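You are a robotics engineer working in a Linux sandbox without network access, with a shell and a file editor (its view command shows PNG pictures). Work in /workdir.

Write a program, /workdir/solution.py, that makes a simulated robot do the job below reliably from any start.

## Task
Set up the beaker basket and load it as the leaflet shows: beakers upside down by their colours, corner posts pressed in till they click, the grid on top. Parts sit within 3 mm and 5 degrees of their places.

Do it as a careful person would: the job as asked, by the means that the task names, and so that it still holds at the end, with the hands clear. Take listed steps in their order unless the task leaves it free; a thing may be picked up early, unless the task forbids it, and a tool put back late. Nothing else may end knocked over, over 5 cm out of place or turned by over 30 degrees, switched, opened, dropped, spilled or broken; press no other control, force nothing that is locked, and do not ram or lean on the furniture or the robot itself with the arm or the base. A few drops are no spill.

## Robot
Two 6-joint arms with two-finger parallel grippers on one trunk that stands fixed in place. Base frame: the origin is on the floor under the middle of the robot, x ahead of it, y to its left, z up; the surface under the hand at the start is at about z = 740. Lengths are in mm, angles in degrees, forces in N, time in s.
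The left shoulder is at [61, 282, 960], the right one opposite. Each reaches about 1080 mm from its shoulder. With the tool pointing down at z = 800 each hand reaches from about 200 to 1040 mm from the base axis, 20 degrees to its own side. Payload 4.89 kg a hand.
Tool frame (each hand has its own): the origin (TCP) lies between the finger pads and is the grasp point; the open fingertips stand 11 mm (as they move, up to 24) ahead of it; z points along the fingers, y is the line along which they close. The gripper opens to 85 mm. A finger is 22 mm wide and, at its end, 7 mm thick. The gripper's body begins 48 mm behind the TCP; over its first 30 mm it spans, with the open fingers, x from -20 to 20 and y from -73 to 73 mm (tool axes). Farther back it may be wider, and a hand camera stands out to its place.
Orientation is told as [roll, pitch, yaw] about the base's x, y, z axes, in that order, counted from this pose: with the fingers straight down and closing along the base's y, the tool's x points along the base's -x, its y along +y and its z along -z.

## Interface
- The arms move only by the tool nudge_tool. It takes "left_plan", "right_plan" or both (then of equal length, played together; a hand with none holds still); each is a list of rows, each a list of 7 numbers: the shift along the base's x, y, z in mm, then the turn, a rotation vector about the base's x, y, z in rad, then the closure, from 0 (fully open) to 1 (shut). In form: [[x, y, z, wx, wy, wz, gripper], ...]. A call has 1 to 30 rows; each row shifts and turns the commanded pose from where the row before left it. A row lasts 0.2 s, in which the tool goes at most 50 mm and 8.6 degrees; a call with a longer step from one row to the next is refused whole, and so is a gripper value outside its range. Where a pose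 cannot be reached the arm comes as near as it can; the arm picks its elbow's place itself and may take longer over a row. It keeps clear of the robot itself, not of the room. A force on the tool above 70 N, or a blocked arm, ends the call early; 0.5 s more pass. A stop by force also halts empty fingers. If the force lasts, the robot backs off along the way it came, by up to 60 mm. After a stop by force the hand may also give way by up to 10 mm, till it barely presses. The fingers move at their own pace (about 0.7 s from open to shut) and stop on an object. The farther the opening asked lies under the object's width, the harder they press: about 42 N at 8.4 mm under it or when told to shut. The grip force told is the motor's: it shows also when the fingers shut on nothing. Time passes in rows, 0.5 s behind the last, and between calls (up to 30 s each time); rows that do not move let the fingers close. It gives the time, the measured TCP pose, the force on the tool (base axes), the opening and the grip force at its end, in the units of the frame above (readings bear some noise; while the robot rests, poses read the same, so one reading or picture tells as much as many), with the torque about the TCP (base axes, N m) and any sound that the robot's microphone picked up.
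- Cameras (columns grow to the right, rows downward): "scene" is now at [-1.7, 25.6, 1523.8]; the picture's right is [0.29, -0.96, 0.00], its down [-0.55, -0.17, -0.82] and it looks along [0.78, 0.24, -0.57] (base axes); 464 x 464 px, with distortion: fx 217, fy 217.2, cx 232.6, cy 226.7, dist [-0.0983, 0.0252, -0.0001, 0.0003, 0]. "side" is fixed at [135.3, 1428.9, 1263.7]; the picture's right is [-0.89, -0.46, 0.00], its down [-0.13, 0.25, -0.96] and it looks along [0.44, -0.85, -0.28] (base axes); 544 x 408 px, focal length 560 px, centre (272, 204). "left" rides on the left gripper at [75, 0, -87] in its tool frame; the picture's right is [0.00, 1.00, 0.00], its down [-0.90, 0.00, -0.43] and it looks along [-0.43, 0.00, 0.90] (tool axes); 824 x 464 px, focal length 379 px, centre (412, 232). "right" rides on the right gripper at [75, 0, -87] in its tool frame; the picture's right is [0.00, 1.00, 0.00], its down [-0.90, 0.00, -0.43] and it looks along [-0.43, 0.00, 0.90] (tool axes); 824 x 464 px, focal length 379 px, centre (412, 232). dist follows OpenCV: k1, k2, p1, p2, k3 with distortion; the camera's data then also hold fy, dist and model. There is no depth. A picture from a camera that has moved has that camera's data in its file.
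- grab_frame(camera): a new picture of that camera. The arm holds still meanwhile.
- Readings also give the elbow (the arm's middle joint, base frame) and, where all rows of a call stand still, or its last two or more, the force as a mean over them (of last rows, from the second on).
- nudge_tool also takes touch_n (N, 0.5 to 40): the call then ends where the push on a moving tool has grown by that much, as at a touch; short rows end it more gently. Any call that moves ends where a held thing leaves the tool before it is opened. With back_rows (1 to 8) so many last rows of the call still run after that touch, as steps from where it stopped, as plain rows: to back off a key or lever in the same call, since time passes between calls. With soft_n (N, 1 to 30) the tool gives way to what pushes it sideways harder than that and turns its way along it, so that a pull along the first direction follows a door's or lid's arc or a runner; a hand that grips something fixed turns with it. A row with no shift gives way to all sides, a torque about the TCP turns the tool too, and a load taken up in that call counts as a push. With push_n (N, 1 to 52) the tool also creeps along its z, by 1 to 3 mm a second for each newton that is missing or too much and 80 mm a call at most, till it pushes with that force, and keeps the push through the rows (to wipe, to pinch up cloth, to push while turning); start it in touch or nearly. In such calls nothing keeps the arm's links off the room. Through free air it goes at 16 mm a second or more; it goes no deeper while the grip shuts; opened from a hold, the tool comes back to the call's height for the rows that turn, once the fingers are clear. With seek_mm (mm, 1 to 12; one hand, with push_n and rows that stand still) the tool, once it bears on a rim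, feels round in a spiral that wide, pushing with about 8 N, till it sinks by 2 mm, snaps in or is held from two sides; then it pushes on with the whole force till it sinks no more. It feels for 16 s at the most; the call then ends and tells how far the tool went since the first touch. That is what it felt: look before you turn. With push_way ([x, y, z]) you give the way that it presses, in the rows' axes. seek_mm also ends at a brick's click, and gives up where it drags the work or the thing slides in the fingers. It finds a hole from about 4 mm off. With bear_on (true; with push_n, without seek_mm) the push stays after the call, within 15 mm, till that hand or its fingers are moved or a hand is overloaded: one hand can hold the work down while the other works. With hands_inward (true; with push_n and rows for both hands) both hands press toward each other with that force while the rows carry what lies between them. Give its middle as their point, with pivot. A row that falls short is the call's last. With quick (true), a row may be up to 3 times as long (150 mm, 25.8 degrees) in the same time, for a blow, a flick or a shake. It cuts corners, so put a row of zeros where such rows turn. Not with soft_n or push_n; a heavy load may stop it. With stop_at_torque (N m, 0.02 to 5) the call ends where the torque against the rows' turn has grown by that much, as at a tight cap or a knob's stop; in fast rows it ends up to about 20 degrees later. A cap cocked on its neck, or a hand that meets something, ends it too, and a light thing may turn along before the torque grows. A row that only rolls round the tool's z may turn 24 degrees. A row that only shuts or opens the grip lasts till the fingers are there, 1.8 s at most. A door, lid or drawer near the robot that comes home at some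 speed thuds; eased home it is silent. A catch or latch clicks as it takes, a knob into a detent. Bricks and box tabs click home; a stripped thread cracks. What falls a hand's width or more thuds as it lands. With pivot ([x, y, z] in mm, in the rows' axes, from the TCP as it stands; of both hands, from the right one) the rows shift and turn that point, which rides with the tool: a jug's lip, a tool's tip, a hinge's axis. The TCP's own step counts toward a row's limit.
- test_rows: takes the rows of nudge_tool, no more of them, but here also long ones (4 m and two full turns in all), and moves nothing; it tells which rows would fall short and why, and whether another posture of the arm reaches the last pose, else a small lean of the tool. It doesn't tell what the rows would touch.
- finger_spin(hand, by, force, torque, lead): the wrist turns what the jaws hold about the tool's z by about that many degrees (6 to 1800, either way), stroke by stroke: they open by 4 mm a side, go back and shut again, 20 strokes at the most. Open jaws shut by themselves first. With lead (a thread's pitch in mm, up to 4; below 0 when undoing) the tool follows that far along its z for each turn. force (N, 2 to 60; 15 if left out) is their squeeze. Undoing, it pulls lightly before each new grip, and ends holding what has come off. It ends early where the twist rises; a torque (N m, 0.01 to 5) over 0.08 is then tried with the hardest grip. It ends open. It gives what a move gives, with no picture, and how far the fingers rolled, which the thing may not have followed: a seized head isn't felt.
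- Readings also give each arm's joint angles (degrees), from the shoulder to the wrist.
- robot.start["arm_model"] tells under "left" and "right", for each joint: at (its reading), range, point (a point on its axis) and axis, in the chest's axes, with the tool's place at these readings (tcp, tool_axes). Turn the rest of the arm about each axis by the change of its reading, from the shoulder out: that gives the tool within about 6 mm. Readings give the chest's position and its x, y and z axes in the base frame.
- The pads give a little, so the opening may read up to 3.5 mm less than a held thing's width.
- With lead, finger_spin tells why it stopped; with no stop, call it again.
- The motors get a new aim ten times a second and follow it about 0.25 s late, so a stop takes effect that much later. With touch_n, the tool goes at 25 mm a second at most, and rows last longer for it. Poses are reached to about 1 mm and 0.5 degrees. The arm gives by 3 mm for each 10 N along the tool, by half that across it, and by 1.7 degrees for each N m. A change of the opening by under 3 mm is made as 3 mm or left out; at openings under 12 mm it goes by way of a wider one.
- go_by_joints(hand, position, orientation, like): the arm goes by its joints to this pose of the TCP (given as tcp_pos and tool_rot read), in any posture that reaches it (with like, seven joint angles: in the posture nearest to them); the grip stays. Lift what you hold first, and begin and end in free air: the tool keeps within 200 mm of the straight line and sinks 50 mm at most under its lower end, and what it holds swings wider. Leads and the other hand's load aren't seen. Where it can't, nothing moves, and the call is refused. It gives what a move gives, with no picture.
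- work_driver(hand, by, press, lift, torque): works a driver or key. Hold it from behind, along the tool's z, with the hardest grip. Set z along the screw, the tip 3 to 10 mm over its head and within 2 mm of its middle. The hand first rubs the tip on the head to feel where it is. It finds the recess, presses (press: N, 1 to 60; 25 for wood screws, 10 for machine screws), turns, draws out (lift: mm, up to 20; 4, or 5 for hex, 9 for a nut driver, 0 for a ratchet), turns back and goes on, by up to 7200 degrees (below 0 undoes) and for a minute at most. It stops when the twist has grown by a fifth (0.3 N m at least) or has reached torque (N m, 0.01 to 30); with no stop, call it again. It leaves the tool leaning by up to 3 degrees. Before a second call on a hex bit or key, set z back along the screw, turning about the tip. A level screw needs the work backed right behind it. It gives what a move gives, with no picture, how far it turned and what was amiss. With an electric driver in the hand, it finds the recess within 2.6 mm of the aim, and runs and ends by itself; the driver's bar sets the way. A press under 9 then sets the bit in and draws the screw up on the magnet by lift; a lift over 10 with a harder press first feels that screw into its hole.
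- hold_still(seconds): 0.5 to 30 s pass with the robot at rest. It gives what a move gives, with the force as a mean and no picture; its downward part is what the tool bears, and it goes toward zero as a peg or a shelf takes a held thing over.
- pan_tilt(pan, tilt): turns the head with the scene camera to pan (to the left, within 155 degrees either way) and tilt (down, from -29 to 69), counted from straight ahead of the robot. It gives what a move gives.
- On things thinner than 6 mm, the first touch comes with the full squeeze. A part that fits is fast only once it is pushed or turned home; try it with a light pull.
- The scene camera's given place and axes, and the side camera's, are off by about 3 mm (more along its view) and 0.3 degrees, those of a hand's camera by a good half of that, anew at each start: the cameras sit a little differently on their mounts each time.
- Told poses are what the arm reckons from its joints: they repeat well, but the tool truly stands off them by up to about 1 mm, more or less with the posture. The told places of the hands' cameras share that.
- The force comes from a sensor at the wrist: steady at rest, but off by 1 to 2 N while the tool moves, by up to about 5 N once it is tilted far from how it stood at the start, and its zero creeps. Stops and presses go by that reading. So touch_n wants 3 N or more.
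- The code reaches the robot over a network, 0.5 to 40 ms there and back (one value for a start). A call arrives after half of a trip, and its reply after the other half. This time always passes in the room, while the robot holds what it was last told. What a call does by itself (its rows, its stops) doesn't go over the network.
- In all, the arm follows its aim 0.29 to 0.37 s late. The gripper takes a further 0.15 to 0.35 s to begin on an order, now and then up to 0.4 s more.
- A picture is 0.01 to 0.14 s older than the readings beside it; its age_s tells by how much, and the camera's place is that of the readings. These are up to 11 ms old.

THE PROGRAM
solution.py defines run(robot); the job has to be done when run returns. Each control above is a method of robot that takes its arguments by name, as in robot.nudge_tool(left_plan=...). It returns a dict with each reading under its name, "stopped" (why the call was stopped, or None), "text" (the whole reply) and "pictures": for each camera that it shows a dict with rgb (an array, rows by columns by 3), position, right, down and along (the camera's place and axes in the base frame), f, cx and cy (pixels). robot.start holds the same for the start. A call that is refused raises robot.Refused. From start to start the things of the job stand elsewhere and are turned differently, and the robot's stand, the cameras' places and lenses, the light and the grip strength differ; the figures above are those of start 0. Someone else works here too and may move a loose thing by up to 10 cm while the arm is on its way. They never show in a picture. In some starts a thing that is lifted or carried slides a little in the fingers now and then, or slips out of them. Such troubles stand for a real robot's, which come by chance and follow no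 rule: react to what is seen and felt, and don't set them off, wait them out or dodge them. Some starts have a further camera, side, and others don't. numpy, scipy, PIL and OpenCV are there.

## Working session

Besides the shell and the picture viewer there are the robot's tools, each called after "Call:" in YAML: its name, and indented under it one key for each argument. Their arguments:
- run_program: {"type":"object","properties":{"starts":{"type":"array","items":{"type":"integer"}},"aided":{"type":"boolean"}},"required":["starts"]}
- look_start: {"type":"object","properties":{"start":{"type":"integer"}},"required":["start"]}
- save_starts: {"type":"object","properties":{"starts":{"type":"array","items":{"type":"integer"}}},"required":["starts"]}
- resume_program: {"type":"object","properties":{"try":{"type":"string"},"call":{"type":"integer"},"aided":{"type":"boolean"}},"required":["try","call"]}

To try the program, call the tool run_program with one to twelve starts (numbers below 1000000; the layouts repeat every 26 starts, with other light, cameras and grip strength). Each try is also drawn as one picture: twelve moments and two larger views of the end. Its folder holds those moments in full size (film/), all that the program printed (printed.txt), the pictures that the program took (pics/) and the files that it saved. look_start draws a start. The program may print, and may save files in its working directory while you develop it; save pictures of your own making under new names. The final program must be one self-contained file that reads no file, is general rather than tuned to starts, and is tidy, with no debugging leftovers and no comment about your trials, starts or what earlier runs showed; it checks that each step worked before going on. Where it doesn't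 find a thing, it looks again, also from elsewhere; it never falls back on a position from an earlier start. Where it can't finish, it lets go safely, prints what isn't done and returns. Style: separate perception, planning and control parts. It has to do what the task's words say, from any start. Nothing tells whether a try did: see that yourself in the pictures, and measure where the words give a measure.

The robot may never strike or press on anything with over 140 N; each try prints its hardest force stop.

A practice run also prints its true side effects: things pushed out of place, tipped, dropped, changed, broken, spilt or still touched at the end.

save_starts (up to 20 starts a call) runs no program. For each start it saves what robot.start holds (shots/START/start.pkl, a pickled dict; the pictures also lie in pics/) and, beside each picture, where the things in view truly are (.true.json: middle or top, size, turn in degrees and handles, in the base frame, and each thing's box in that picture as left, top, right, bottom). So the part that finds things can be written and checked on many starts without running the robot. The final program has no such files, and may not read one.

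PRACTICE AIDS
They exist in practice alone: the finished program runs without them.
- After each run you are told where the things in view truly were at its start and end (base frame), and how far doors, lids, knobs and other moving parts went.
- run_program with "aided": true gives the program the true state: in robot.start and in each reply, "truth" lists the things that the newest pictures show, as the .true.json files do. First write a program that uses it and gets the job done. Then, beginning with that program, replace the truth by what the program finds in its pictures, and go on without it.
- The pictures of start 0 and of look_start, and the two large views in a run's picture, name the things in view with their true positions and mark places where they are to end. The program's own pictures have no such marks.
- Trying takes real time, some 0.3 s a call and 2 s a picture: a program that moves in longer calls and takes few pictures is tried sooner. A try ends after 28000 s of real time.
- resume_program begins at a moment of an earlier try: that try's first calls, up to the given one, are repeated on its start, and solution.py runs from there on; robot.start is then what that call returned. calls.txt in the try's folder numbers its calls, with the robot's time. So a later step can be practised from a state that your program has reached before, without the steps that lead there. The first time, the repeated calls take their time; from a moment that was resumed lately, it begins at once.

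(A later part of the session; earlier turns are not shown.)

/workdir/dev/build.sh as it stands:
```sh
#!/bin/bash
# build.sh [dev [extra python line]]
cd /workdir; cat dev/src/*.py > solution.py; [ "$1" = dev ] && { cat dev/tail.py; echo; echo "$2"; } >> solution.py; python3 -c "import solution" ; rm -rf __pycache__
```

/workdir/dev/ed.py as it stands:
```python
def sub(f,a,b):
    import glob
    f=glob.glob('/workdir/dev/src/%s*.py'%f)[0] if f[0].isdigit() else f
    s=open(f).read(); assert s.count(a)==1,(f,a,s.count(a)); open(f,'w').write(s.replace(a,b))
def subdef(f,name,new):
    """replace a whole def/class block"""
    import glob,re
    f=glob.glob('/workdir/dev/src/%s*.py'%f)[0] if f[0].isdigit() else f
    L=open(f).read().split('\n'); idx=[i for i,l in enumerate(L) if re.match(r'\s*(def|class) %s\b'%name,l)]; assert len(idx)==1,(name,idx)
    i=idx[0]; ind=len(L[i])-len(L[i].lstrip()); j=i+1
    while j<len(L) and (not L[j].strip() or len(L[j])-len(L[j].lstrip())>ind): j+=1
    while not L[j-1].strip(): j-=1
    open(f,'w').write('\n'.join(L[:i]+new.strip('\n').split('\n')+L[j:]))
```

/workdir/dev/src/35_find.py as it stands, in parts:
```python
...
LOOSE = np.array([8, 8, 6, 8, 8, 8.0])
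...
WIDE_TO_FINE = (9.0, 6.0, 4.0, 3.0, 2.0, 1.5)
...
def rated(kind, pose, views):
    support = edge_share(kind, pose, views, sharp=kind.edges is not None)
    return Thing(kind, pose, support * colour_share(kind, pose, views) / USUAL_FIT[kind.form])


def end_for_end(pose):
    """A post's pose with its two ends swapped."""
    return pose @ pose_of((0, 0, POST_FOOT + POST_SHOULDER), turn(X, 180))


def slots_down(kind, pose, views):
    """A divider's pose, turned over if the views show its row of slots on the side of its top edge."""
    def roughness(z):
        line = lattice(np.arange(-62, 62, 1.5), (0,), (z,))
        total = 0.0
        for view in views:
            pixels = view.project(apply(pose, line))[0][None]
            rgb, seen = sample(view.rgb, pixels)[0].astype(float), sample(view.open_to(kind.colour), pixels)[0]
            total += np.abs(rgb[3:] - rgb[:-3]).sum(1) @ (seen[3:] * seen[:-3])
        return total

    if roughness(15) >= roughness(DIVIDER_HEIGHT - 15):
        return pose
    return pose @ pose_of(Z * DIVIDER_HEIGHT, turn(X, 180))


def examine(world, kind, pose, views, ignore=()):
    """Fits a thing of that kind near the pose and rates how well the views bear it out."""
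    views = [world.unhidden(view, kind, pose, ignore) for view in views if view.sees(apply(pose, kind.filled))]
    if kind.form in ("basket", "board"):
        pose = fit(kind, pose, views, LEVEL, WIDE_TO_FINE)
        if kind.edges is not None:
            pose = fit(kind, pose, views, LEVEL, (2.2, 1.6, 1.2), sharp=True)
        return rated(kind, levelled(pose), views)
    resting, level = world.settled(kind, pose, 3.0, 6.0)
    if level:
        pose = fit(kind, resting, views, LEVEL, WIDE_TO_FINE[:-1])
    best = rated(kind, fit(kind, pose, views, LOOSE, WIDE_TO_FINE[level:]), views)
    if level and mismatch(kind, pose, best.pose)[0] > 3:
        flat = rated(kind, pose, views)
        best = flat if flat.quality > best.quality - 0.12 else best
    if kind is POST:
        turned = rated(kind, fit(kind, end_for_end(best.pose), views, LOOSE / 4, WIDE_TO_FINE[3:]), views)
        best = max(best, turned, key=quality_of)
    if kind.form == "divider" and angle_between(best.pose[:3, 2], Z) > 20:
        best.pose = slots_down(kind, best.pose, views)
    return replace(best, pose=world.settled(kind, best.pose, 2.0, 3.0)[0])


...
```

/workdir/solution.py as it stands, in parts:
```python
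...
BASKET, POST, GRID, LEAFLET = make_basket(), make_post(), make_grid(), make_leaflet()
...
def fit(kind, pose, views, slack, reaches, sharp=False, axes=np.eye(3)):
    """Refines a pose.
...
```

```bash
cd /workdir; export OMP_NUM_THREADS=1; cat > /tmp/e.py <<'E'
exec(open('/workdir/dev/ed.py').read())
f='/workdir/dev/src/35_find.py'; s=open(f).read(); a=s.index('def best_alike'); b=s.index('def slots_down'); open(f,'w').write(s[:a]+s[b:])
sub('35','''    if kind is POST:
        best = best_alike(best, views)
''','''    if kind is POST:
        turned = rated(kind, fit(kind, end_for_end(best.pose), views, LOOSE / 4, WIDE_TO_FINE[3:]), views)
        best = max(best, turned, key=quality_of)
''')
E
python3 /tmp/e.py; diff -ru dev/src_v23 dev/src; dev/build.sh; awk 'length>120' solution.py; ls runs/023_start119/pics | wc -l
```

```text
diff -ru dev/src_v23/33_world.py dev/src/33_world.py
--- dev/src_v23/33_world.py	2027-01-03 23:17:17.637747235 +0000
+++ dev/src/33_world.py	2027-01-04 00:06:32.819296776 +0000
@@ -11,6 +11,7 @@
     def __init__(self):
         self.things = []
         self.doubted = []            # finds that a closer look did not bear out
+        self.snags = []              # tool poses at which taking or placing a part has failed
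         self.table = WORK_AREA
         self.basket_home = None      # where the basket stood at first
 
@@ -38,6 +39,9 @@
                      for other in self.doubted)
         return thing.quality - 0.15 * min(doubts, 2)
 
+    def snags_at(self, tool):
+        return sum(distance(snag, tool) < 6 and turn_between(snag, tool) < 15 for snag in self.snags)
+
     def move_basket(self, pose):
         """Gives the basket a new pose; what has been put into it goes along."""
         change = pose @ inverse(self.basket.pose)
diff -ru dev/src_v23/35_find.py dev/src/35_find.py
--- dev/src_v23/35_find.py	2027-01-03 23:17:17.637535224 +0000
+++ dev/src/35_find.py	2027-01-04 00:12:29.000592067 +0000
@@ -100,7 +100,12 @@
 
 
 def examine_new(world, kind, guesses, views):
-    return [examine(world, kind, pose, views) for _, pose in guesses if is_new(world, Thing(kind, pose))]
+    """Examines the guesses that are no known thing; what only one view shows counts for less."""
+    things = [examine(world, kind, pose, views) for _, pose in guesses if is_new(world, Thing(kind, pose))]
+    for thing in things:
+        if sum(view.sees(apply(thing.pose, kind.filled)) > 0.3 for view in views) < 2:
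+            thing.quality *= 0.65
+    return things
 
 
 def identify_boards(world):
diff -ru dev/src_v23/40_planning.py dev/src/40_planning.py
--- dev/src_v23/40_planning.py	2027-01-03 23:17:17.637729375 +0000
+++ dev/src/40_planning.py	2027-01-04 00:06:32.819556667 +0000
@@ -222,8 +222,8 @@
                 continue
             joints = solve_joints(side, tool)
             raised = None if joints is None else solve_joints(side, shifted(tool, Z * lift))
-            if raised is not None:
-                cost = (posture_cost(joints) + posture_cost(raised)) / 2 + 5 * abs(tool[2, 1])
+            if raised is not None and (snags := self.world.snags_at(tool)) < 2:
+                cost = (posture_cost(joints) + posture_cost(raised)) / 2 + 5 * abs(tool[2, 1]) + 5 * snags
                 options.append((cost + (0 if near is None else turn_between(tool, near) / 10), tool, joints))
         best = None
         for cost, tool, joints in sorted(options, key=lambda option: option[0]):
diff -ru dev/src_v23/50_control.py dev/src/50_control.py
--- dev/src_v23/50_control.py	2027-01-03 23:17:17.637687445 +0000
+++ dev/src/50_control.py	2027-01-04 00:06:32.817002421 +0000
@@ -99,6 +99,12 @@
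         self.set_opening(opening)
         self.aim = self.tool
 
+    def rise(self, height):
+        """Lifts the empty hand by about that much after it has borne on something."""
+        top = shifted(self.aim, Z * height)
+        self.send(self.paced([top], 20) + [top] * 2)
+        self.aim = self.tool
+
     def heard_click(self):
         return any(word in sound for sound in self.sounds for word in ("snap", "click"))
 
diff -ru dev/src_v23/60_job.py dev/src/60_job.py
--- dev/src_v23/60_job.py	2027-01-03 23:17:17.637709185 +0000
+++ dev/src/60_job.py	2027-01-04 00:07:12.176353669 +0000
@@ -152,8 +152,20 @@
                     thing.pose, thing.quality = best.pose, best.quality
                     (world.things if best.quality >= PLAUSIBLE else world.doubted).append(thing)
         for kind in PART_COUNTS:
-            if self.lacking(kind):
-                world.things += detect(world, kind, views, area, self.lacking(kind), fallen=area != WORK_AREA)
+            self.add_finds(kind, views, area)
+
+    def add_finds(self, kind, views, area):
+        """Adds parts that are lacking; a very clear find beyond their number takes the place of an unsure one."""
+        world, lacking = self.world, self.lacking(kind)
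+        unsure = [thing for thing in world.loose([kind]) if thing.quality < BEYOND_DOUBT]
+        unsure.sort(key=lambda thing: (is_within(area, thing.middle), thing.quality))
+        if lacking or unsure:
+            found = detect(world, kind, views, area, lacking + len(unsure), fallen=lacking > 0 and area != WORK_AREA)
+            world.things += found[:lacking]
+            for new, old in zip(found[lacking:], unsure):
+                if new.quality >= BEYOND_DOUBT:
+                    world.doubt(old)
+                    world.things.append(new)
 
     def lacking(self, kind):
         return PART_COUNTS[kind] - len(self.world.of_kind(kind))
@@ -234,6 +246,7 @@
             return False
         touched = hand.feel(backed_off(stance.tool, -2.3 * grasp.bearing), 6, 4)
         if touched and hand.tool[2, 3] > stance.tool[2, 3] + 3:
+            self.world.snags.append(stance.tool)
             raise Trouble(f"the fingers met something on their way to the {thing.kind.name}")
         if touched and grasp.bearing:
             hand.follow([backed_off(hand.tool, fingertip(grasp.width) - fingertip(stance.opening))])
@@ -338,6 +351,7 @@
                 self.release(stance)
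                 return
             hand.follow([shifted(stance.tool, Z * stance.lift)], 15)
+        self.world.snags.append(move.place.tool)
         raise Trouble(f"the {thing.kind.name} does not go into its place")
 
     def press_home(self, seat):
@@ -359,7 +373,7 @@
                 hand.press(force)
         seat.clicked = hand.heard_click()
         hand.let_go(stance.opening)
-        hand.follow([shifted(stance.tool, Z * stance.lift)], 25)
+        hand.rise(stance.lift)
         if not seat.clicked:
             raise Trouble("a corner post did not click")
 
@@ -371,7 +385,7 @@
         if hand.feel(shifted(above, -Z * 26), 4, 2):
             hand.send([shifted(hand.tool, -Z * DRAG_FORCE * ARM_GIVE)] * 3)
             hand.feel(shifted(hand.aim, move.shift), 20, 4)
-        hand.follow([shifted(hand.tool, Z * move.touch.lift)], 15)
+        hand.rise(move.touch.lift)
         self.look_around(self.busy_at)
 
     def drag_basket(self, move):
@@ -381,7 +395,7 @@
         hand.feel(shifted(hand.aim, move.shift), 25, 4)
         self.world.move_basket(shifted(basket.pose, (hand.tool - move.touch.tool)[:3, 3] * (1, 1, 0)))
         hand.let_go(move.touch.opening)
-        hand.follow([shifted(hand.aim, Z * move.touch.lift)], 15)
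+        hand.rise(move.touch.lift)
         self.inspect(self.seats_in_sight())
         self.look_around(move.thing.middle)
 
@@ -392,6 +406,7 @@
             return False
         if not move.grasp.fits(hand.width):
             self.world.doubt(thing)
+            self.world.snags.append(move.pick.tool)
             raise Trouble(f"the {thing.kind.name} is not between the fingers")
         self.world.things.remove(thing)
         deeper = apply(inverse(move.pick.tool), hand.tool[:3, 3])[2] if move.grasp.bearing else 0.0
@@ -420,6 +435,7 @@
         moves = (self.planner.next_move(self.world.loose(kinds), seats) for _ in self.searches(kinds))
         move = next(filter(None, moves), None)
         if move is None:
+            self.world.snags.clear()
             raise Trouble(f"no {seats[0].kind.form} was found that can be taken")
         if self.locate(move.side, move.thing):
             move = self.planner.next_move([move.thing], [seat for seat in seats if seat.kind is move.thing.kind])
352
```

```bash
cd /workdir && ls && ls dev runs | head -100 && wc solution.py && python -c "import ast;ast.parse(open('solution.py').read())" && diff -r dev/src dev/src_v23 | head -200
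```

```text
dev
pics
runs
shots
solution.py
start0
dev:
base0.py
build.sh
collect.py
colstat.py
ed.py
keep
keep.sh
list.py
list.txt
map.py
mont.py
off.py
pairs.py
rep.py
slides.py
src
src_v14
src_v20
src_v23
t_det.py
t_det2.py
t_fall.py
t_hold.py
t_mc.py
t_plan.py
t_post.py
t_seat.py
t_stock.py
tail.py
util.py
v_at.py
v_hold.py
v_pt.py
v_seq.py
v_spot.py

runs:
004_start0
005_start0
006_start0
006_start1
007_start28
007_start29
007_start33
007_start34
007_start35
007_start36
007_start37
007_start40
007_start42
007_start47
008_start0
009_start0
010_start52
010_start53
010_start54
010_start55
010_start56
010_start57
010_start58
010_start59
010_start60
010_start61
011_start52
011_start61
012_start52
012_start53
013_start54
013_start55
013_start56
013_start57
013_start58
013_start59
013_start60
013_start61
013_start62
013_start63
013_start64
013_start65
014_start66
014_start67
014_start68
014_start69
014_start70
014_start71
014_start72
014_start73
014_start74
014_start75
014_start76
014_start77
015_start60
016_start78
016_start79
016_start80
016_start81
016_start82
016_start83
  2387  13968 118354 solution.py
diff -r dev/src/33_world.py dev/src_v23/33_world.py
14d13
<         self.snags = []              # tool poses at which taking or placing a part has failed
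41,43d39
< 
<     def snags_at(self, tool):
<         return sum(distance(snag, tool) < 6 and turn_between(snag, tool) < 15 for snag in self.snags)
diff -r dev/src/35_find.py dev/src_v23/35_find.py
103,108c103
<     """Examines the guesses that are no known thing; what only one view shows counts for less."""
<     things = [examine(world, kind, pose, views) for _, pose in guesses if is_new(world, Thing(kind, pose))]
<     for thing in things:
<         if sum(view.sees(apply(thing.pose, kind.filled)) > 0.3 for view in views) < 2:
<             thing.quality *= 0.65
<     return things
---
>     return [examine(world, kind, pose, views) for _, pose in guesses if is_new(world, Thing(kind, pose))]
diff -r dev/src/40_planning.py dev/src_v23/40_planning.py
225,226c225,226
<             if raised is not None and (snags := self.world.snags_at(tool)) < 2:
<                 cost = (posture_cost(joints) + posture_cost(raised)) / 2 + 5 * abs(tool[2, 1]) + 5 * snags
---
>             if raised is not None:
>                 cost = (posture_cost(joints) + posture_cost(raised)) / 2 + 5 * abs(tool[2, 1])
diff -r dev/src/50_control.py dev/src_v23/50_control.py
102,107d101
<     def rise(self, height):
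<         """Lifts the empty hand by about that much after it has borne on something."""
<         top = shifted(self.aim, Z * height)
<         self.send(self.paced([top], 20) + [top] * 2)
<         self.aim = self.tool
< 
diff -r dev/src/60_job.py dev/src_v23/60_job.py
155,168c155,156
<             self.add_finds(kind, views, area)
< 
<     def add_finds(self, kind, views, area):
<         """Adds parts that are lacking; a very clear find beyond their number takes the place of an unsure one."""
<         world, lacking = self.world, self.lacking(kind)
<         unsure = [thing for thing in world.loose([kind]) if thing.quality < BEYOND_DOUBT]
<         unsure.sort(key=lambda thing: (is_within(area, thing.middle), thing.quality))
<         if lacking or unsure:
<             found = detect(world, kind, views, area, lacking + len(unsure), fallen=lacking > 0 and area != WORK_AREA)
<             world.things += found[:lacking]
<             for new, old in zip(found[lacking:], unsure):
<                 if new.quality >= BEYOND_DOUBT:
<                     world.doubt(old)
<                     world.things.append(new)
---
>             if self.lacking(kind):
>                 world.things += detect(world, kind, views, area, self.lacking(kind), fallen=area != WORK_AREA)
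249d236
<             self.world.snags.append(stance.tool)
354d340
<         self.world.snags.append(move.place.tool)
376c362
<         hand.rise(stance.lift)
---
>         hand.follow([shifted(stance.tool, Z * stance.lift)], 25)
388c374
<         hand.rise(move.touch.lift)
---
>         hand.follow([shifted(hand.tool, Z * move.touch.lift)], 15)
398c384
<         hand.rise(move.touch.lift)
---
>         hand.follow([shifted(hand.aim, Z * move.touch.lift)], 15)
409d394
<             self.world.snags.append(move.pick.tool)
438d422
<             self.world.snags.clear()
```

Call:
run_program:
  starts: [145,127,128,129,130,131,132,133,134,135,136,137]

```text
start 145: the program ran to its end; ended at 1118 s after 495 calls; force stops 0; side effects: none; picture: runs/025_start145/film.png
truly, at the start (base frame, mm): beaker basket middle [793.0, 164.0, 772.0], turned -167.0 degrees; long divider middle [752.0, 474.0, 776.0], turned -93.0 degrees; short divider middle [692.0, 476.0, 776.0], turned -93.0 degrees; short divider middle [685.0, -145.0, 776.0], turned -90.0 degrees; juice beaker middle [937.0, -145.0, 790.0], turned -90.0 degrees; juice beaker middle [845.0, -53.0, 790.0], turned -90.0 degrees; juice beaker middle [815.0, -256.0, 790.0], turned -135.0 degrees; juice beaker middle [937.0, -237.0, 790.0], turned -90.0 degrees; juice beaker middle [845.0, -145.0, 790.0], turned -90.0 degrees; juice beaker middle [937.0, -53.0, 790.0], turned -90.0 degrees; hold-down grid middle [893.0, 467.0, 770.0], turned -93.0 degrees; corner post middle [788.0, -24.0, 757.0], turned 67.0 degrees; corner post middle [785.0, -147.0, 757.0], turned -51.0 degrees; corner post middle [776.0, -185.0, 757.0], turned -35.0 degrees; corner post middle [692.0, -282.0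, 757.0], turned -21.0 degrees; beaker basket grid board middle [827.0, 470.0, 752.0], turned -93.0 degrees
truly, at the end (base frame, mm): beaker basket middle [793.0, 162.0, 772.0], turned -167.0 degrees; long divider middle [793.0, 162.0, 776.0], turned -167.0 degrees; short divider middle [757.0, 154.0, 776.0], turned 103.0 degrees; short divider middle [831.0, 170.0, 776.0], turned -77.0 degrees; juice beaker middle [728.0, 109.0, 790.0], turned -39.0 degrees; juice beaker middle [785.0, 199.0, 790.0], turned -104.0 degrees; juice beaker middle [711.0, 183.0, 790.0], turned -82.0 degrees; juice beaker middle [876.0, 142.0, 790.0], turned -54.0 degrees; juice beaker middle [802.0, 125.0, 790.0], turned -36.0 degrees; juice beaker middle [859.0, 216.0, 790.0], turned -106.0 degrees; hold-down grid middle [793.0, 162.0, 852.0], turned -167.0 degrees; corner post middle [655.0, 218.0, 822.0], turned -154.0 degrees; corner post middle [692.0, 52.0, 822.0], turned -59.0 degrees; corner post middle [895.0, 272.0, 822.0], turned -169.0 degrees; corner post middle [932.0, 106.0, 822.0], turned -168.0 degrees
The basket is set up and loaded.

start 127: the program ran to its end; ended at 1112 s after 489 calls; force stops 0; side effects: none; picture: runs/025_start127/film.png
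truly, at the start (base frame, mm): beaker basket middle [828.0, 172.0, 772.0], turned -98.0 degrees; long divider middle [752.0, 482.0, 776.0], turned -91.0 degrees; short divider middle [692.0, 484.0, 776.0], turned -91.0 degrees; short divider middle [685.0, -145.0, 776.0], turned -90.0 degrees; juice beaker middle [967.0, -145.0, 790.0], turned -160.0 degrees; juice beaker middle [846.0, -43.0, 790.0], turned 125.0 degrees; juice beaker middle [812.0, -242.0, 790.0], turned -79.0 degrees; juice beaker middle [970.0, -261.0, 790.0], turned -157.0 degrees; juice beaker middle [845.0, -145.0, 790.0], turned -90.0 degrees; juice beaker middle [943.0, -27.0, 790.0], turned -116.0 degrees; hold-down grid middle [893.0, 479.0, 770.0], turned -91.0 degrees; corner post middle [776.0, -40.0, 757.0], turned -1.0 degrees; corner post middle [784.0, -111.0, 757.0], turned -54.0 degrees; corner post middle [727.0, -133.0, 757.0], turned 108.0 degrees; corner post middle [753.0, -331.0, 749.0], turned 103.0 degrees; beaker basket grid board middle [827.0, 481.0, 752.0], turned -91.0 degrees
truly, at the end (base frame, mm): beaker basket middle [828.0, 172.0, 772.0], turned -98.0 degrees; long divider middle [829.0, 172.0, 776.0], turned 82.0 degrees; short divider middle [834.0, 210.0, 776.0], turned 172.0 degrees; short divider middle [823.0, 134.0, 776.0], turned -8.0 degrees; juice beaker middle [801.0, 252.0, 790.0], turned -133.0 degrees; juice beaker middle [866.0, 167.0, 790.0], turned -179.0 degrees; juice beaker middle [856.0, 91.0, 790.0], turned -41.0 degrees; juice beaker middle [781.0, 101.0, 790.0], turned -122.0 degrees; juice beaker middle [791.0, 177.0, 790.0], turned -59.0 degrees; juice beaker middle [876.0, 242.0, 790.0], turned -50.0 degrees; hold-down grid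 middle [828.0, 172.0, 852.0], turned 82.0 degrees; corner post middle [761.0, 306.0, 822.0], turned 99.0 degrees; corner post middle [727.0, 62.0, 822.0], turned -150.0 degrees; corner post middle [929.0, 282.0, 822.0], turned 82.0 degrees; corner post middle [896.0, 39.0, 822.0], turned -32.0 degrees
The basket is set up and loaded.

start 128: the program ran to its end; ended at 1103 s after 477 calls; force stops 0; side effects: none; picture: runs/025_start128/film.png
truly, at the start (base frame, mm): beaker basket middle [834.0, 245.0, 772.0], turned -85.0 degrees; long divider middle [693.0, 567.0, 776.0], turned -86.0 degrees; short divider middle [633.0, 563.0, 776.0], turned -86.0 degrees; short divider middle [635.0, -69.0, 776.0], turned -89.0 degrees; juice beaker middle [907.0, -53.0, 790.0], turned -144.0 degrees; juice beaker middle [794.0, 26.0, 790.0], turned -89.0 degrees; juice beaker middle [797.0, -158.0, 790.0], turned -89.0 degrees; juice beaker middle [889.0, -157.0, 790.0], turned -89.0 degrees; juice beaker middle [795.0, -66.0, 790.0], turned -89.0 degrees; juice beaker middle [893.0, 41.0, 790.0], turned -164.0 degrees; hold-down grid middle [834.0, 577.0, 770.0], turned -86.0 degrees; corner post middle [671.0, 19.0, 757.0], turned 18.0 degrees; corner post middle [726.0, -56.0, 757.0], turned 178.0 degrees; corner post middle [687.0, -116.0, 757.0], turned 56.0 degrees; corner post middle [627.0, -177.0, 757.0], turned 161.0 degrees; beaker basket beaker board middle [770.0, -67.0, 752.0], turned -89.0 degrees
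truly, at the end (base frame, mm): beaker basket middle [836.0, 246.0, 772.0], turned -85.0 degrees; long divider middle [836.0, 246.0, 776.0], turned 95.0 degrees; short divider middle [833.0, 284.0, 776.0], turned -175.0 degrees; short divider middle [839.0, 208.0, 776.0], turned 5.0 degrees; juice beaker middle [804.0, 166.0, 790.0], turned -117.0 degrees; juice beaker middle [874.0, 249.0, 790.0], turned -111.0 degrees; juice beaker middle [792.0, 319.0, 790.0], turned -14.0 degrees; juice beaker middle [881.0, 174.0, 790.0], turned -106.0 degrees; juice beaker middle [798.0, 244.0, 790.0], turned -97.0 degrees; juice beaker middle [867.0, 325.0, 790.0], turned -97.0 degrees; hold-down grid middle [837.0, 247.0, 852.0], turned 95.0 degrees; corner post middle [740.0, 361.0, 822.0], turned 178.0 degrees; corner post middle [762.0, 116.0, 822.0], turned 158.0 degrees; corner post middle [910.0, 376.0, 822.0], turned 157.0 degrees; corner post middle [931.0, 131.0, 822.0], turned -172.0 degrees; beaker basket grid board middle [768.0, 572.0, 752.0], turned -86.0 degrees
The basket is set up and loaded.

start 129: the program ran to its end; ended at 1137 s after 494 calls; force stops 0; side effects: none; picture: runs/025_start129/film.png
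truly, at the start (base frame, mm): beaker basket middle [819.0, 119.0, 772.0], turned -90.0 degrees; long divider middle [695.0, 431.0, 776.0], turned -91.0 degrees; short divider middle [635.0, 432.0, 776.0], turned -91.0 degrees; short divider middle [636.0, -203.0, 776.0], turned -88.0 degrees; juice beaker middle [906.0, -202.0, 790.0], turned -142.0 degrees; juice beaker middle [792.0, -106.0, 790.0], turned -88.0 degrees; juice beaker middle [763.0, -294.0, 790.0], turned 3.0 degrees; juice beaker middle [933.0, -305.0, 790.0], turned 42.0 degrees; juice beaker middle [795.0, -197.0, 790.0], turned -88.0 degrees; juice beaker middle [884.0, -102.0, 790.0], turned -88.0 degrees; hold-down grid middle [828.0, 462.0, 770.0], turned 97.0 degrees; corner post middle [730.0, -121.0, 757.0], turned 3.0 degrees; corner post middle [672.0, -167.0, 757.0], turned 12.0 degrees; corner post middle [725.0, -224.0, 757.0], turned -24.0 degrees; corner post middle [667.0, -313.0, 757.0], turned 37.0 degrees; beaker basket beaker board middle [770.0, -198.0, 752.0], turned -88.0 degrees
truly, at the end (base frame, mm): beaker basket middle [820.0, 120.0, 772.0], turned -89.0 degrees; long divider middle [819.0, 119.0, 776.0], turned 91.0 degrees; short divider middle [819.0, 158.0, 776.0], turned -179.0 degrees; short divider middle [820.0, 82.0, 776.0], turned 1.0 degrees; juice beaker middle [780.0, 196.0, 790.0], turned -99.0 degrees; juice beaker middle [858.0, 120.0, 790.0], turned -110.0 degrees; juice beaker middle [782.0, 44.0, 790.0], turned 50.0 degrees; juice beaker middle [857.0, 196.0, 790.0], turned 89.0 degrees; juice beaker middle [781.0, 120.0, 790.0], turned -49.0 degrees; juice beaker middle [859.0, 45.0, 790.0], turned -57.0 degrees; hold-down grid middle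 [820.0, 119.0, 852.0], turned -89.0 degrees; corner post middle [906.0, -2.0, 822.0], turned -17.0 degrees; corner post middle [903.0, 244.0, 822.0], turned 119.0 degrees; corner post middle [736.0, -4.0, 822.0], turned -139.0 degrees; corner post middle [733.0, 242.0, 822.0], turned -162.0 degrees; beaker basket grid board middle [770.0, 430.0, 752.0], turned -91.0 degrees
The basket is set up and loaded.

start 130: the program ran to its end; ended at 1015 s after 448 calls; force stops 0; side effects: none; picture: runs/025_start130/film.png
truly, at the start (base frame, mm): beaker basket middle [795.0, 260.0, 772.0], turned -90.0 degrees; long divider middle [690.0, 557.0, 776.0], turned -91.0 degrees; short divider middle [630.0, 559.0, 776.0], turned -91.0 degrees; short divider middle [626.0, -65.0, 776.0], turned -83.0 degrees; juice beaker middle [883.0, -57.0, 790.0], turned -69.0 degrees; juice beaker middle [774.0, 45.0, 790.0], turned -83.0 degrees; juice beaker middle [794.0, -184.0, 790.0], turned 31.0 degrees; juice beaker middle [909.0, -145.0, 790.0], turned -103.0 degrees; juice beaker middle [785.0, -47.0, 790.0], turned -83.0 degrees; juice beaker middle [889.0, 65.0, 790.0], turned -6.0 degrees; hold-down grid middle [831.0, 554.0, 770.0], turned -91.0 degrees; corner post middle [634.0, 71.0, 757.0], turned 19.0 degrees; corner post middle [728.0, -15.0, 757.0], turned -51.0 degrees; corner post middle [655.0, -39.0, 757.0], turned -2.0 degrees; corner post middle [667.0, -177.0, 757.0], turned 12.0 degrees; beaker basket beaker board middle [760.0, -50.0, 752.0], turned -83.0 degrees
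truly, at the end (base frame, mm): beaker basket middle [796.0, 260.0, 772.0], turned -90.0 degrees; long divider middle [796.0, 260.0, 776.0], turned 90.0 degrees; short divider middle [797.0, 298.0, 776.0], turned 180.0 degrees; short divider middle [796.0, 222.0, 776.0], turned 0.0 degrees; juice beaker middle [757.0, 183.0, 790.0], turned -31.0 degrees; juice beaker middle [834.0, 260.0, 790.0], turned -64.0 degrees; juice beaker middle [758.0, 337.0, 790.0], turned 113.0 degrees; juice beaker middle [834.0, 336.0, 790.0], turned -74.0 degrees; juice beaker middle [758.0, 260.0, 790.0], turned -59.0 degrees; juice beaker middle [834.0, 184.0, 790.0], turned -34.0 degrees; hold-down grid middle [797.0, 259.0, 852.0], turned 90.0 degrees; corner post middle [711.0, 383.0, 822.0], turned -133.0 degrees; corner post middle [711.0, 137.0, 822.0], turned -180.0 degrees; corner post middle [881.0, 137.0, 822.0], turned 84.0 degrees; corner post middle [881.0, 383.0, 822.0], turned 96.0 degrees; beaker basket grid board middle [765.0, 555.0, 752.0], turned -91.0 degrees
The basket is set up and loaded.

start 131: the program ran to its end; ended at 1117 s after 488 calls; force stops 0; side effects: none; picture: runs/025_start131/film.png
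truly, at the start (base frame, mm): beaker basket middle [809.0, 300.0, 772.0], turned 13.0 degrees; long divider middle [750.0, 599.0, 776.0], turned -90.0 degrees; short divider middle [690.0, 599.0, 776.0], turned -90.0 degrees; short divider middle [685.0, 5.0, 776.0], turned -90.0 degrees; juice beaker middle [937.0, 5.0, 790.0], turned -90.0 degrees; juice beaker middle [845.0, 97.0, 790.0], turned -90.0 degrees; juice beaker middle [801.0, -93.0, 790.0], turned -103.0 degrees; juice beaker middle [931.0, -101.0, 790.0], turned -81.0 degrees; juice beaker middle [845.0, 5.0, 790.0], turned -90.0 degrees; juice beaker middle [937.0, 97.0, 790.0], turned -90.0 degrees; hold-down grid middle [891.0, 599.0, 770.0], turned -90.0 degrees; corner post middle [726.0, 121.0, 757.0], turned -55.0 degrees; corner post middle [726.0, 60.0, 757.0], turned -56.0 degrees; corner post middle [753.0, -2.0, 757.0], turned 60.0 degrees; corner post middle [631.0, -98.0, 750.0], turned 54.0 degrees
truly, at the end (base frame, mm): beaker basket middle [808.0, 302.0, 772.0], turned 13.0 degrees; long divider middle [808.0, 302.0, 776.0], turned -167.0 degrees; short divider middle [845.0, 310.0, 776.0], turned 103.0 degrees; short divider middle [771.0, 293.0, 776.0], turned -77.0 degrees; juice beaker middle [725.0, 322.0, 790.0], turned -109.0 degrees; juice beaker middle [800.0, 339.0, 790.0], turned -117.0 degrees; juice beaker middle [874.0, 356.0, 790.0], turned -118.0 degrees; juice beaker middle [742.0, 248.0, 790.0], turned -35.0 degrees; juice beaker middle [817.0, 264.0, 790.0], turned -109.0 degrees; juice beaker middle [891.0, 281.0, 790.0], turned -114.0 degrees; hold-down grid middle [809.0, 302.0, 852.0], turned -167.0 degrees; corner post middle [669.0, 357.0, 822.0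], turned 13.0 degrees; corner post middle [707.0, 191.0, 822.0], turned -113.0 degrees; corner post middle [909.0, 412.0, 822.0], turned 169.0 degrees; corner post middle [947.0, 246.0, 822.0], turned 14.0 degrees
The basket is set up and loaded.

start 132: the program ran to its end; ended at 1038 s after 456 calls; force stops 0; side effects: none; picture: runs/025_start132/film.png
truly, at the start (base frame, mm): beaker basket middle [835.0, 208.0, 772.0], turned -88.0 degrees; long divider middle [697.0, 524.0, 776.0], turned -93.0 degrees; short divider middle [637.0, 528.0, 776.0], turned -93.0 degrees; short divider middle [631.0, -91.0, 776.0], turned -92.0 degrees; juice beaker middle [883.0, -101.0, 790.0], turned -92.0 degrees; juice beaker middle [759.0, 2.0, 790.0], turned 178.0 degrees; juice beaker middle [787.0, -189.0, 790.0], turned -92.0 degrees; juice beaker middle [960.0, -186.0, 786.0], turned -69.0 degrees; juice beaker middle [791.0, -97.0, 790.0], turned -92.0 degrees; juice beaker middle [904.0, -11.0, 790.0], turned -137.0 degrees; hold-down grid middle [882.0, 594.0, 770.0], turned 8.0 degrees; corner post middle [706.0, 38.0, 757.0], turned 91.0 degrees; corner post middle [710.0, -81.0, 757.0], turned 87.0 degrees; corner post middle [735.0, -150.0, 757.0], turned -61.0 degrees; corner post middle [680.0, -255.0, 750.0], turned 139.0 degrees; beaker basket beaker board middle [766.0, -96.0, 752.0], turned -92.0 degrees
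truly, at the end (base frame, mm): beaker basket middle [833.0, 208.0, 772.0], turned -88.0 degrees; long divider middle [833.0, 208.0, 776.0], turned 92.0 degrees; short divider middle [832.0, 246.0, 776.0], turned -178.0 degrees; short divider middle [834.0, 169.0, 776.0], turned 2.0 degrees; juice beaker middle [797.0, 131.0, 790.0], turned -53.0 degrees; juice beaker middle [871.0, 208.0, 790.0], turned 154.0 degrees; juice beaker middle [873.0, 133.0, 790.0], turned -46.0 degrees; juice beaker middle [794.0, 282.0, 790.0], turned -18.0 degrees; juice beaker middle [795.0, 207.0, 790.0], turned -17.0 degrees; juice beaker middle [869.0, 285.0, 790.0], turned -69.0 degrees; hold-down grid middle [834.0, 206.0, 852.0], turned -88.0 degrees; corner post middle [915.0, 333.0, 822.0], turned 95.0 degrees; corner post middle [752.0, 82.0, 822.0], turned -54.0 degrees; corner post middle [745.0, 328.0, 822.0], turned 49.0 degrees; corner post middle [922.0, 87.0, 822.0], turned 60.0 degrees; beaker basket grid board middle [772.0, 520.0, 752.0], turned -93.0 degrees
The basket is set up and loaded.

start 133: the program ran to its end; ended at 1127 s after 501 calls; force stops 0; side effects: none; picture: runs/025_start133/film.png
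truly, at the start (base frame, mm): beaker basket middle [835.0, 208.0, 772.0], turned -90.0 degrees; long divider middle [695.0, 515.0, 776.0], turned -90.0 degrees; short divider middle [635.0, 515.0, 776.0], turned -90.0 degrees; short divider middle [625.0, -106.0, 776.0], turned -92.0 degrees; juice beaker middle [891.0, -143.0, 790.0], turned -165.0 degrees; juice beaker middle [812.0, -23.0, 790.0], turned 178.0 degrees; juice beaker middle [753.0, -210.0, 790.0], turned -180.0 degrees; juice beaker middle [1090.0, -103.0, 782.0], turned -14.0 degrees; juice beaker middle [785.0, -113.0, 790.0], turned -92.0 degrees; juice beaker middle [900.0, -29.0, 790.0], turned 33.0 degrees; hold-down grid middle [836.0, 515.0, 770.0], turned -90.0 degrees; corner post middle [686.0, 89.0, 749.0], turned -81.0 degrees; corner post middle [721.0, -74.0, 757.0], turned -5.0 degrees; corner post middle [732.0, -126.0, 757.0], turned -29.0 degrees; corner post middle [687.0, -214.0, 783.0], turned -92.0 degrees; beaker basket beaker board middle [760.0, -112.0, 752.0], turned -92.0 degrees
truly, at the end (base frame, mm): beaker basket middle [835.0, 209.0, 772.0], turned -90.0 degrees; long divider middle [835.0, 210.0, 776.0], turned 90.0 degrees; short divider middle [835.0, 248.0, 776.0], turned 180.0 degrees; short divider middle [835.0, 171.0, 776.0], turned 0.0 degrees; juice beaker middle [797.0, 285.0, 790.0], turned -127.0 degrees; juice beaker middle [797.0, 209.0, 790.0], turned 159.0 degrees; juice beaker middle [797.0, 134.0, 790.0], turned -143.0 degrees; juice beaker middle [873.0, 285.0, 790.0], turned 7.0 degrees; juice beaker middle [874.0, 209.0, 790.0], turned -110.0 degrees; juice beaker middle [874.0, 133.0, 790.0], turned 9.0 degrees; hold-down grid middle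 [836.0, 209.0, 852.0], turned 90.0 degrees; corner post middle [751.0, 332.0, 822.0], turned 22.0 degrees; corner post middle [921.0, 332.0, 822.0], turned -176.0 degrees; corner post middle [750.0, 86.0, 822.0], turned -141.0 degrees; corner post middle [920.0, 86.0, 822.0], turned -67.0 degrees; beaker basket grid board middle [770.0, 515.0, 752.0], turned -90.0 degrees
The basket is set up and loaded.

start 134: the program ran to its end; ended at 1314 s after 543 calls; force stops 0; side effects: none; picture: runs/025_start134/film.png
truly, at the start (base frame, mm): beaker basket middle [812.0, 151.0, 772.0], turned -90.0 degrees; long divider middle [688.0, 455.0, 776.0], turned -91.0 degrees; short divider middle [628.0, 456.0, 776.0], turned -91.0 degrees; short divider middle [630.0, -165.0, 776.0], turned -86.0 degrees; juice beaker middle [881.0, -146.0, 790.0], turned -86.0 degrees; juice beaker middle [771.0, -36.0, 790.0], turned -93.0 degrees; juice beaker middle [810.0, -270.0, 790.0], turned 180.0 degrees; juice beaker middle [926.0, -231.0, 790.0], turned 50.0 degrees; juice beaker middle [789.0, -153.0, 790.0], turned -86.0 degrees; juice beaker middle [874.0, -54.0, 790.0], turned -86.0 degrees; hold-down grid middle [829.0, 454.0, 770.0], turned -91.0 degrees; corner post middle [698.0, -81.0, 757.0], turned -123.0 degrees; corner post middle [688.0, -144.0, 757.0], turned 100.0 degrees; corner post middle [728.0, -174.0, 757.0], turned 28.0 degrees; corner post middle [738.0, -278.0, 757.0], turned 18.0 degrees; beaker basket beaker board middle [764.0, -155.0, 752.0], turned -86.0 degrees
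truly, at the end (base frame, mm): beaker basket middle [813.0, 154.0, 772.0], turned -90.0 degrees; long divider middle [814.0, 154.0, 776.0], turned 90.0 degrees; short divider middle [813.0, 193.0, 776.0], turned 180.0 degrees; short divider middle [814.0, 116.0, 776.0], turned 0.0 degrees; juice beaker middle [775.0, 230.0, 790.0], turned -44.0 degrees; juice beaker middle [852.0, 154.0, 790.0], turned -121.0 degrees; juice beaker middle [775.0, 78.0, 790.0], turned -133.0 degrees; juice beaker middle [851.0, 229.0, 790.0], turned 96.0 degrees; juice beaker middle [775.0, 154.0, 790.0], turned -51.0 degrees; juice beaker middle [851.0, 77.0, 790.0], turned -57.0 degrees; hold-down grid middle [814.0, 155.0, 852.0], turned 90.0 degrees; corner post middle [728.0, 31.0, 822.0], turned -167.0 degrees; corner post middle [899.0, 277.0, 822.0], turned 128.0 degrees; corner post middle [729.0, 277.0, 822.0], turned 29.0 degrees; corner post middle [898.0, 31.0, 822.0], turned 148.0 degrees; beaker basket grid board middle [763.0, 455.0, 752.0], turned -91.0 degrees
Trouble: the part slipped out of the fingers.
The basket is set up and loaded.

start 135: the program ran to its end; ended at 1240 s after 532 calls; force stops 0; side effects: none; picture: runs/025_start135/film.png
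truly, at the start (base frame, mm): beaker basket middle [762.0, 198.0, 772.0], turned -6.0 degrees; long divider middle [691.0, 541.0, 776.0], turned -85.0 degrees; short divider middle [632.0, 536.0, 776.0], turned -85.0 degrees; short divider middle [633.0, -94.0, 776.0], turned -95.0 degrees; juice beaker middle [884.0, -115.0, 790.0], turned -95.0 degrees; juice beaker middle [803.0, 10.0, 790.0], turned -161.0 degrees; juice beaker middle [769.0, -229.0, 790.0], turned 61.0 degrees; juice beaker middle [906.0, -209.0, 790.0], turned -37.0 degrees; juice beaker middle [792.0, -107.0, 790.0], turned -95.0 degrees; juice beaker middle [891.0, -23.0, 790.0], turned -95.0 degrees; hold-down grid middle [832.0, 553.0, 770.0], turned -85.0 degrees; corner post middle [671.0, -7.0, 757.0], turned -7.0 degrees; corner post middle [670.0, -78.0, 757.0], turned 68.0 degrees; corner post middle [658.0, -142.0, 757.0], turned 5.0 degrees; corner post middle [656.0, -211.0, 757.0], turned -76.0 degrees; beaker basket beaker board middle [767.0, -105.0, 752.0], turned -95.0 degrees
truly, at the end (base frame, mm): beaker basket middle [762.0, 198.0, 772.0], turned -6.0 degrees; long divider middle [762.0, 199.0, 776.0], turned 174.0 degrees; short divider middle [725.0, 203.0, 776.0], turned 84.0 degrees; short divider middle [801.0, 195.0, 776.0], turned -96.0 degrees; juice beaker middle [834.0, 153.0, 790.0], turned -70.0 degrees; juice beaker middle [767.0, 237.0, 790.0], turned -101.0 degrees; juice beaker middle [682.0, 169.0, 790.0], turned 87.0 degrees; juice beaker middle [691.0, 245.0, 790.0], turned -6.0 degrees; juice beaker middle [758.0, 160.0, 790.0], turned -74.0 degrees; juice beaker middle [842.0, 228.0, 790.0], turned -40.0 degrees; hold-down grid middle [763.0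, 198.0, 852.0], turned 174.0 degrees; corner post middle [631.0, 127.0, 822.0], turned 9.0 degrees; corner post middle [894.0, 270.0, 822.0], turned 134.0 degrees; corner post middle [649.0, 296.0, 822.0], turned 1.0 degrees; corner post middle [875.0, 101.0, 822.0], turned -106.0 degrees; beaker basket grid board middle [766.0, 548.0, 752.0], turned -85.0 degrees
The basket is set up and loaded.

start 136: the program ran to its end; ended at 1072 s after 470 calls; force stops 0; side effects: none; picture: runs/025_start136/film.png
truly, at the start (base frame, mm): beaker basket middle [816.0, 161.0, 772.0], turned -85.0 degrees; long divider middle [701.0, 472.0, 776.0], turned -91.0 degrees; short divider middle [641.0, 474.0, 776.0], turned -91.0 degrees; short divider middle [635.0, -145.0, 776.0], turned -90.0 degrees; juice beaker middle [917.0, -152.0, 790.0], turned 166.0 degrees; juice beaker middle [795.0, -53.0, 790.0], turned -90.0 degrees; juice beaker middle [778.0, -274.0, 790.0], turned 94.0 degrees; juice beaker middle [919.0, -249.0, 790.0], turned 170.0 degrees; juice beaker middle [795.0, -145.0, 790.0], turned -90.0 degrees; juice beaker middle [887.0, -53.0, 790.0], turned -90.0 degrees; hold-down grid middle [842.0, 469.0, 770.0], turned -91.0 degrees; corner post middle [628.0, -17.0, 757.0], turned -159.0 degrees; corner post middle [722.0, -94.0, 757.0], turned -1.0 degrees; corner post middle [680.0, -120.0, 757.0], turned 14.0 degrees; corner post middle [640.0, -252.0, 757.0], turned 74.0 degrees; beaker basket beaker board middle [770.0, -145.0, 752.0], turned -90.0 degrees
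truly, at the end (base frame, mm): beaker basket middle [815.0, 162.0, 772.0], turned -85.0 degrees; long divider middle [816.0, 161.0, 776.0], turned 95.0 degrees; short divider middle [812.0, 199.0, 776.0], turned -175.0 degrees; short divider middle [820.0, 123.0, 776.0], turned 5.0 degrees; juice beaker middle [785.0, 83.0, 790.0], turned -160.0 degrees; juice beaker middle [854.0, 165.0, 790.0], turned -97.0 degrees; juice beaker middle [770.0, 234.0, 790.0], turned 142.0 degrees; juice beaker middle [860.0, 89.0, 790.0], turned -141.0 degrees; juice beaker middle [778.0, 159.0, 790.0], turned -55.0 degrees; juice beaker middle [846.0, 241.0, 790.0], turned -107.0 degrees; hold-down grid middle [816.0, 162.0, 852.0], turned 95.0 degrees; corner post middle [912.0, 47.0, 822.0], turned -143.0 degrees; corner post middle [889.0, 292.0, 822.0], turned 113.0 degrees; corner post middle [719.0, 276.0, 822.0], turned 26.0 degrees; corner post middle [742.0, 31.0, 822.0], turned -171.0 degrees; beaker basket grid board middle [776.0, 470.0, 752.0], turned -91.0 degrees
The basket is set up and loaded.

start 137: the program ran to its end; ended at 1235 s after 520 calls; force stops 0; side effects: none; picture: runs/025_start137/film.png
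truly, at the start (base frame, mm): beaker basket middle [801.0, 103.0, 772.0], turned -89.0 degrees; long divider middle [698.0, 408.0, 776.0], turned -91.0 degrees; short divider middle [638.0, 408.0, 776.0], turned -91.0 degrees; short divider middle [635.0, -195.0, 776.0], turned -90.0 degrees; juice beaker middle [887.0, -195.0, 790.0], turned -90.0 degrees; juice beaker middle [795.0, -103.0, 790.0], turned -90.0 degrees; juice beaker middle [784.0, -348.0, 788.0], turned 55.0 degrees; juice beaker middle [984.0, -280.0, 782.0], turned 112.0 degrees; juice beaker middle [795.0, -195.0, 790.0], turned -90.0 degrees; juice beaker middle [887.0, -103.0, 790.0], turned -90.0 degrees; hold-down grid middle [839.0, 406.0, 770.0], turned -91.0 degrees; corner post middle [678.0, -62.0, 757.0], turned -17.0 degrees; corner post middle [692.0, -132.0, 757.0], turned -105.0 degrees; corner post middle [732.0, -223.0, 757.0], turned -33.0 degrees; corner post middle [646.0, -356.0, 750.0], turned 47.0 degrees; beaker basket beaker board middle [770.0, -195.0, 752.0], turned -90.0 degrees
truly, at the end (base frame, mm): beaker basket middle [802.0, 104.0, 772.0], turned -89.0 degrees; long divider middle [803.0, 104.0, 776.0], turned 91.0 degrees; short divider middle [802.0, 142.0, 776.0], turned -179.0 degrees; short divider middle [804.0, 65.0, 776.0], turned 1.0 degrees; juice beaker middle [766.0, 27.0, 790.0], turned -50.0 degrees; juice beaker middle [841.0, 104.0, 790.0], turned -109.0 degrees; juice beaker middle [838.0, 181.0, 790.0], turned -166.0 degrees; juice beaker middle [763.0, 179.0, 790.0], turned 160.0 degrees; juice beaker middle [764.0, 103.0, 790.0], turned -54.0 degrees; juice beaker middle [842.0, 29.0, 790.0], turned -53.0 degrees; hold-down grid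 middle [802.0, 104.0, 852.0], turned 91.0 degrees; corner post middle [884.0, 229.0, 822.0], turned 169.0 degrees; corner post middle [714.0, 225.0, 822.0], turned 13.0 degrees; corner post middle [720.0, -21.0, 822.0], turned -59.0 degrees; corner post middle [890.0, -17.0, 822.0], turned -105.0 degrees; beaker basket grid board middle [773.0, 407.0, 752.0], turned -91.0 degrees
Trouble: the part slipped out of the fingers.
The basket is set up and loaded.
```

```bash
cd /workdir && ls runs/025_start145 runs/025_start145/film && cat dev/keep.sh && cp -r dev/src dev/src_v25 && cp solution.py dev/solution_v25.py && for d in runs/025_*; do echo "$d: $(cat $d/printed.txt | tr '\n' '|') snaps=$(grep -ci snap $d/calls.txt) thud=$(grep -ci thud $d/calls.txt)"; done; head -5 runs/025_start134/calls.txt
```

```text
runs/025_start145:
calls.txt
film
film.png
pics
printed.txt
solution.py

runs/025_start145/film:
00_0s.png
01_40s.png
02_90s.png
03_134s.png
04_189s.png
05_271s.png
06_346s.png
07_486s.png
08_682s.png
09_888s.png
10_993s.png
11_1118s.png
#!/bin/bash
# keep.sh run... : copies of the pictures outside runs/
cd /workdir; mkdir -p dev/keep; for r in "$@"; do cp -r runs/$r/pics dev/keep/$r; done
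runs/025_start127: The basket is set up and loaded.| snaps=0 thud=0
runs/025_start128: The basket is set up and loaded.| snaps=0 thud=0
runs/025_start129: The basket is set up and loaded.| snaps=0 thud=0
runs/025_start130: The basket is set up and loaded.| snaps=0 thud=0
runs/025_start131: The basket is set up and loaded.| snaps=0 thud=0
runs/025_start132: The basket is set up and loaded.| snaps=0 thud=0
runs/025_start133: The basket is set up and loaded.| snaps=0 thud=0
runs/025_start134: Trouble: the part slipped out of the fingers.|The basket is set up and loaded.| snaps=0 thud=0
runs/025_start135: The basket is set up and loaded.| snaps=0 thud=0
runs/025_start136: The basket is set up and loaded.| snaps=0 thud=0
runs/025_start137: Trouble: the part slipped out of the fingers.|The basket is set up and loaded.| snaps=0 thud=0
runs/025_start145: The basket is set up and loaded.| snaps=0 thud=0
1 2.8 s nudge_tool
2 4.5 s nudge_tool
3 4.5 s grab_frame
4 7.1 s nudge_tool
5 7.1 s grab_frame
```

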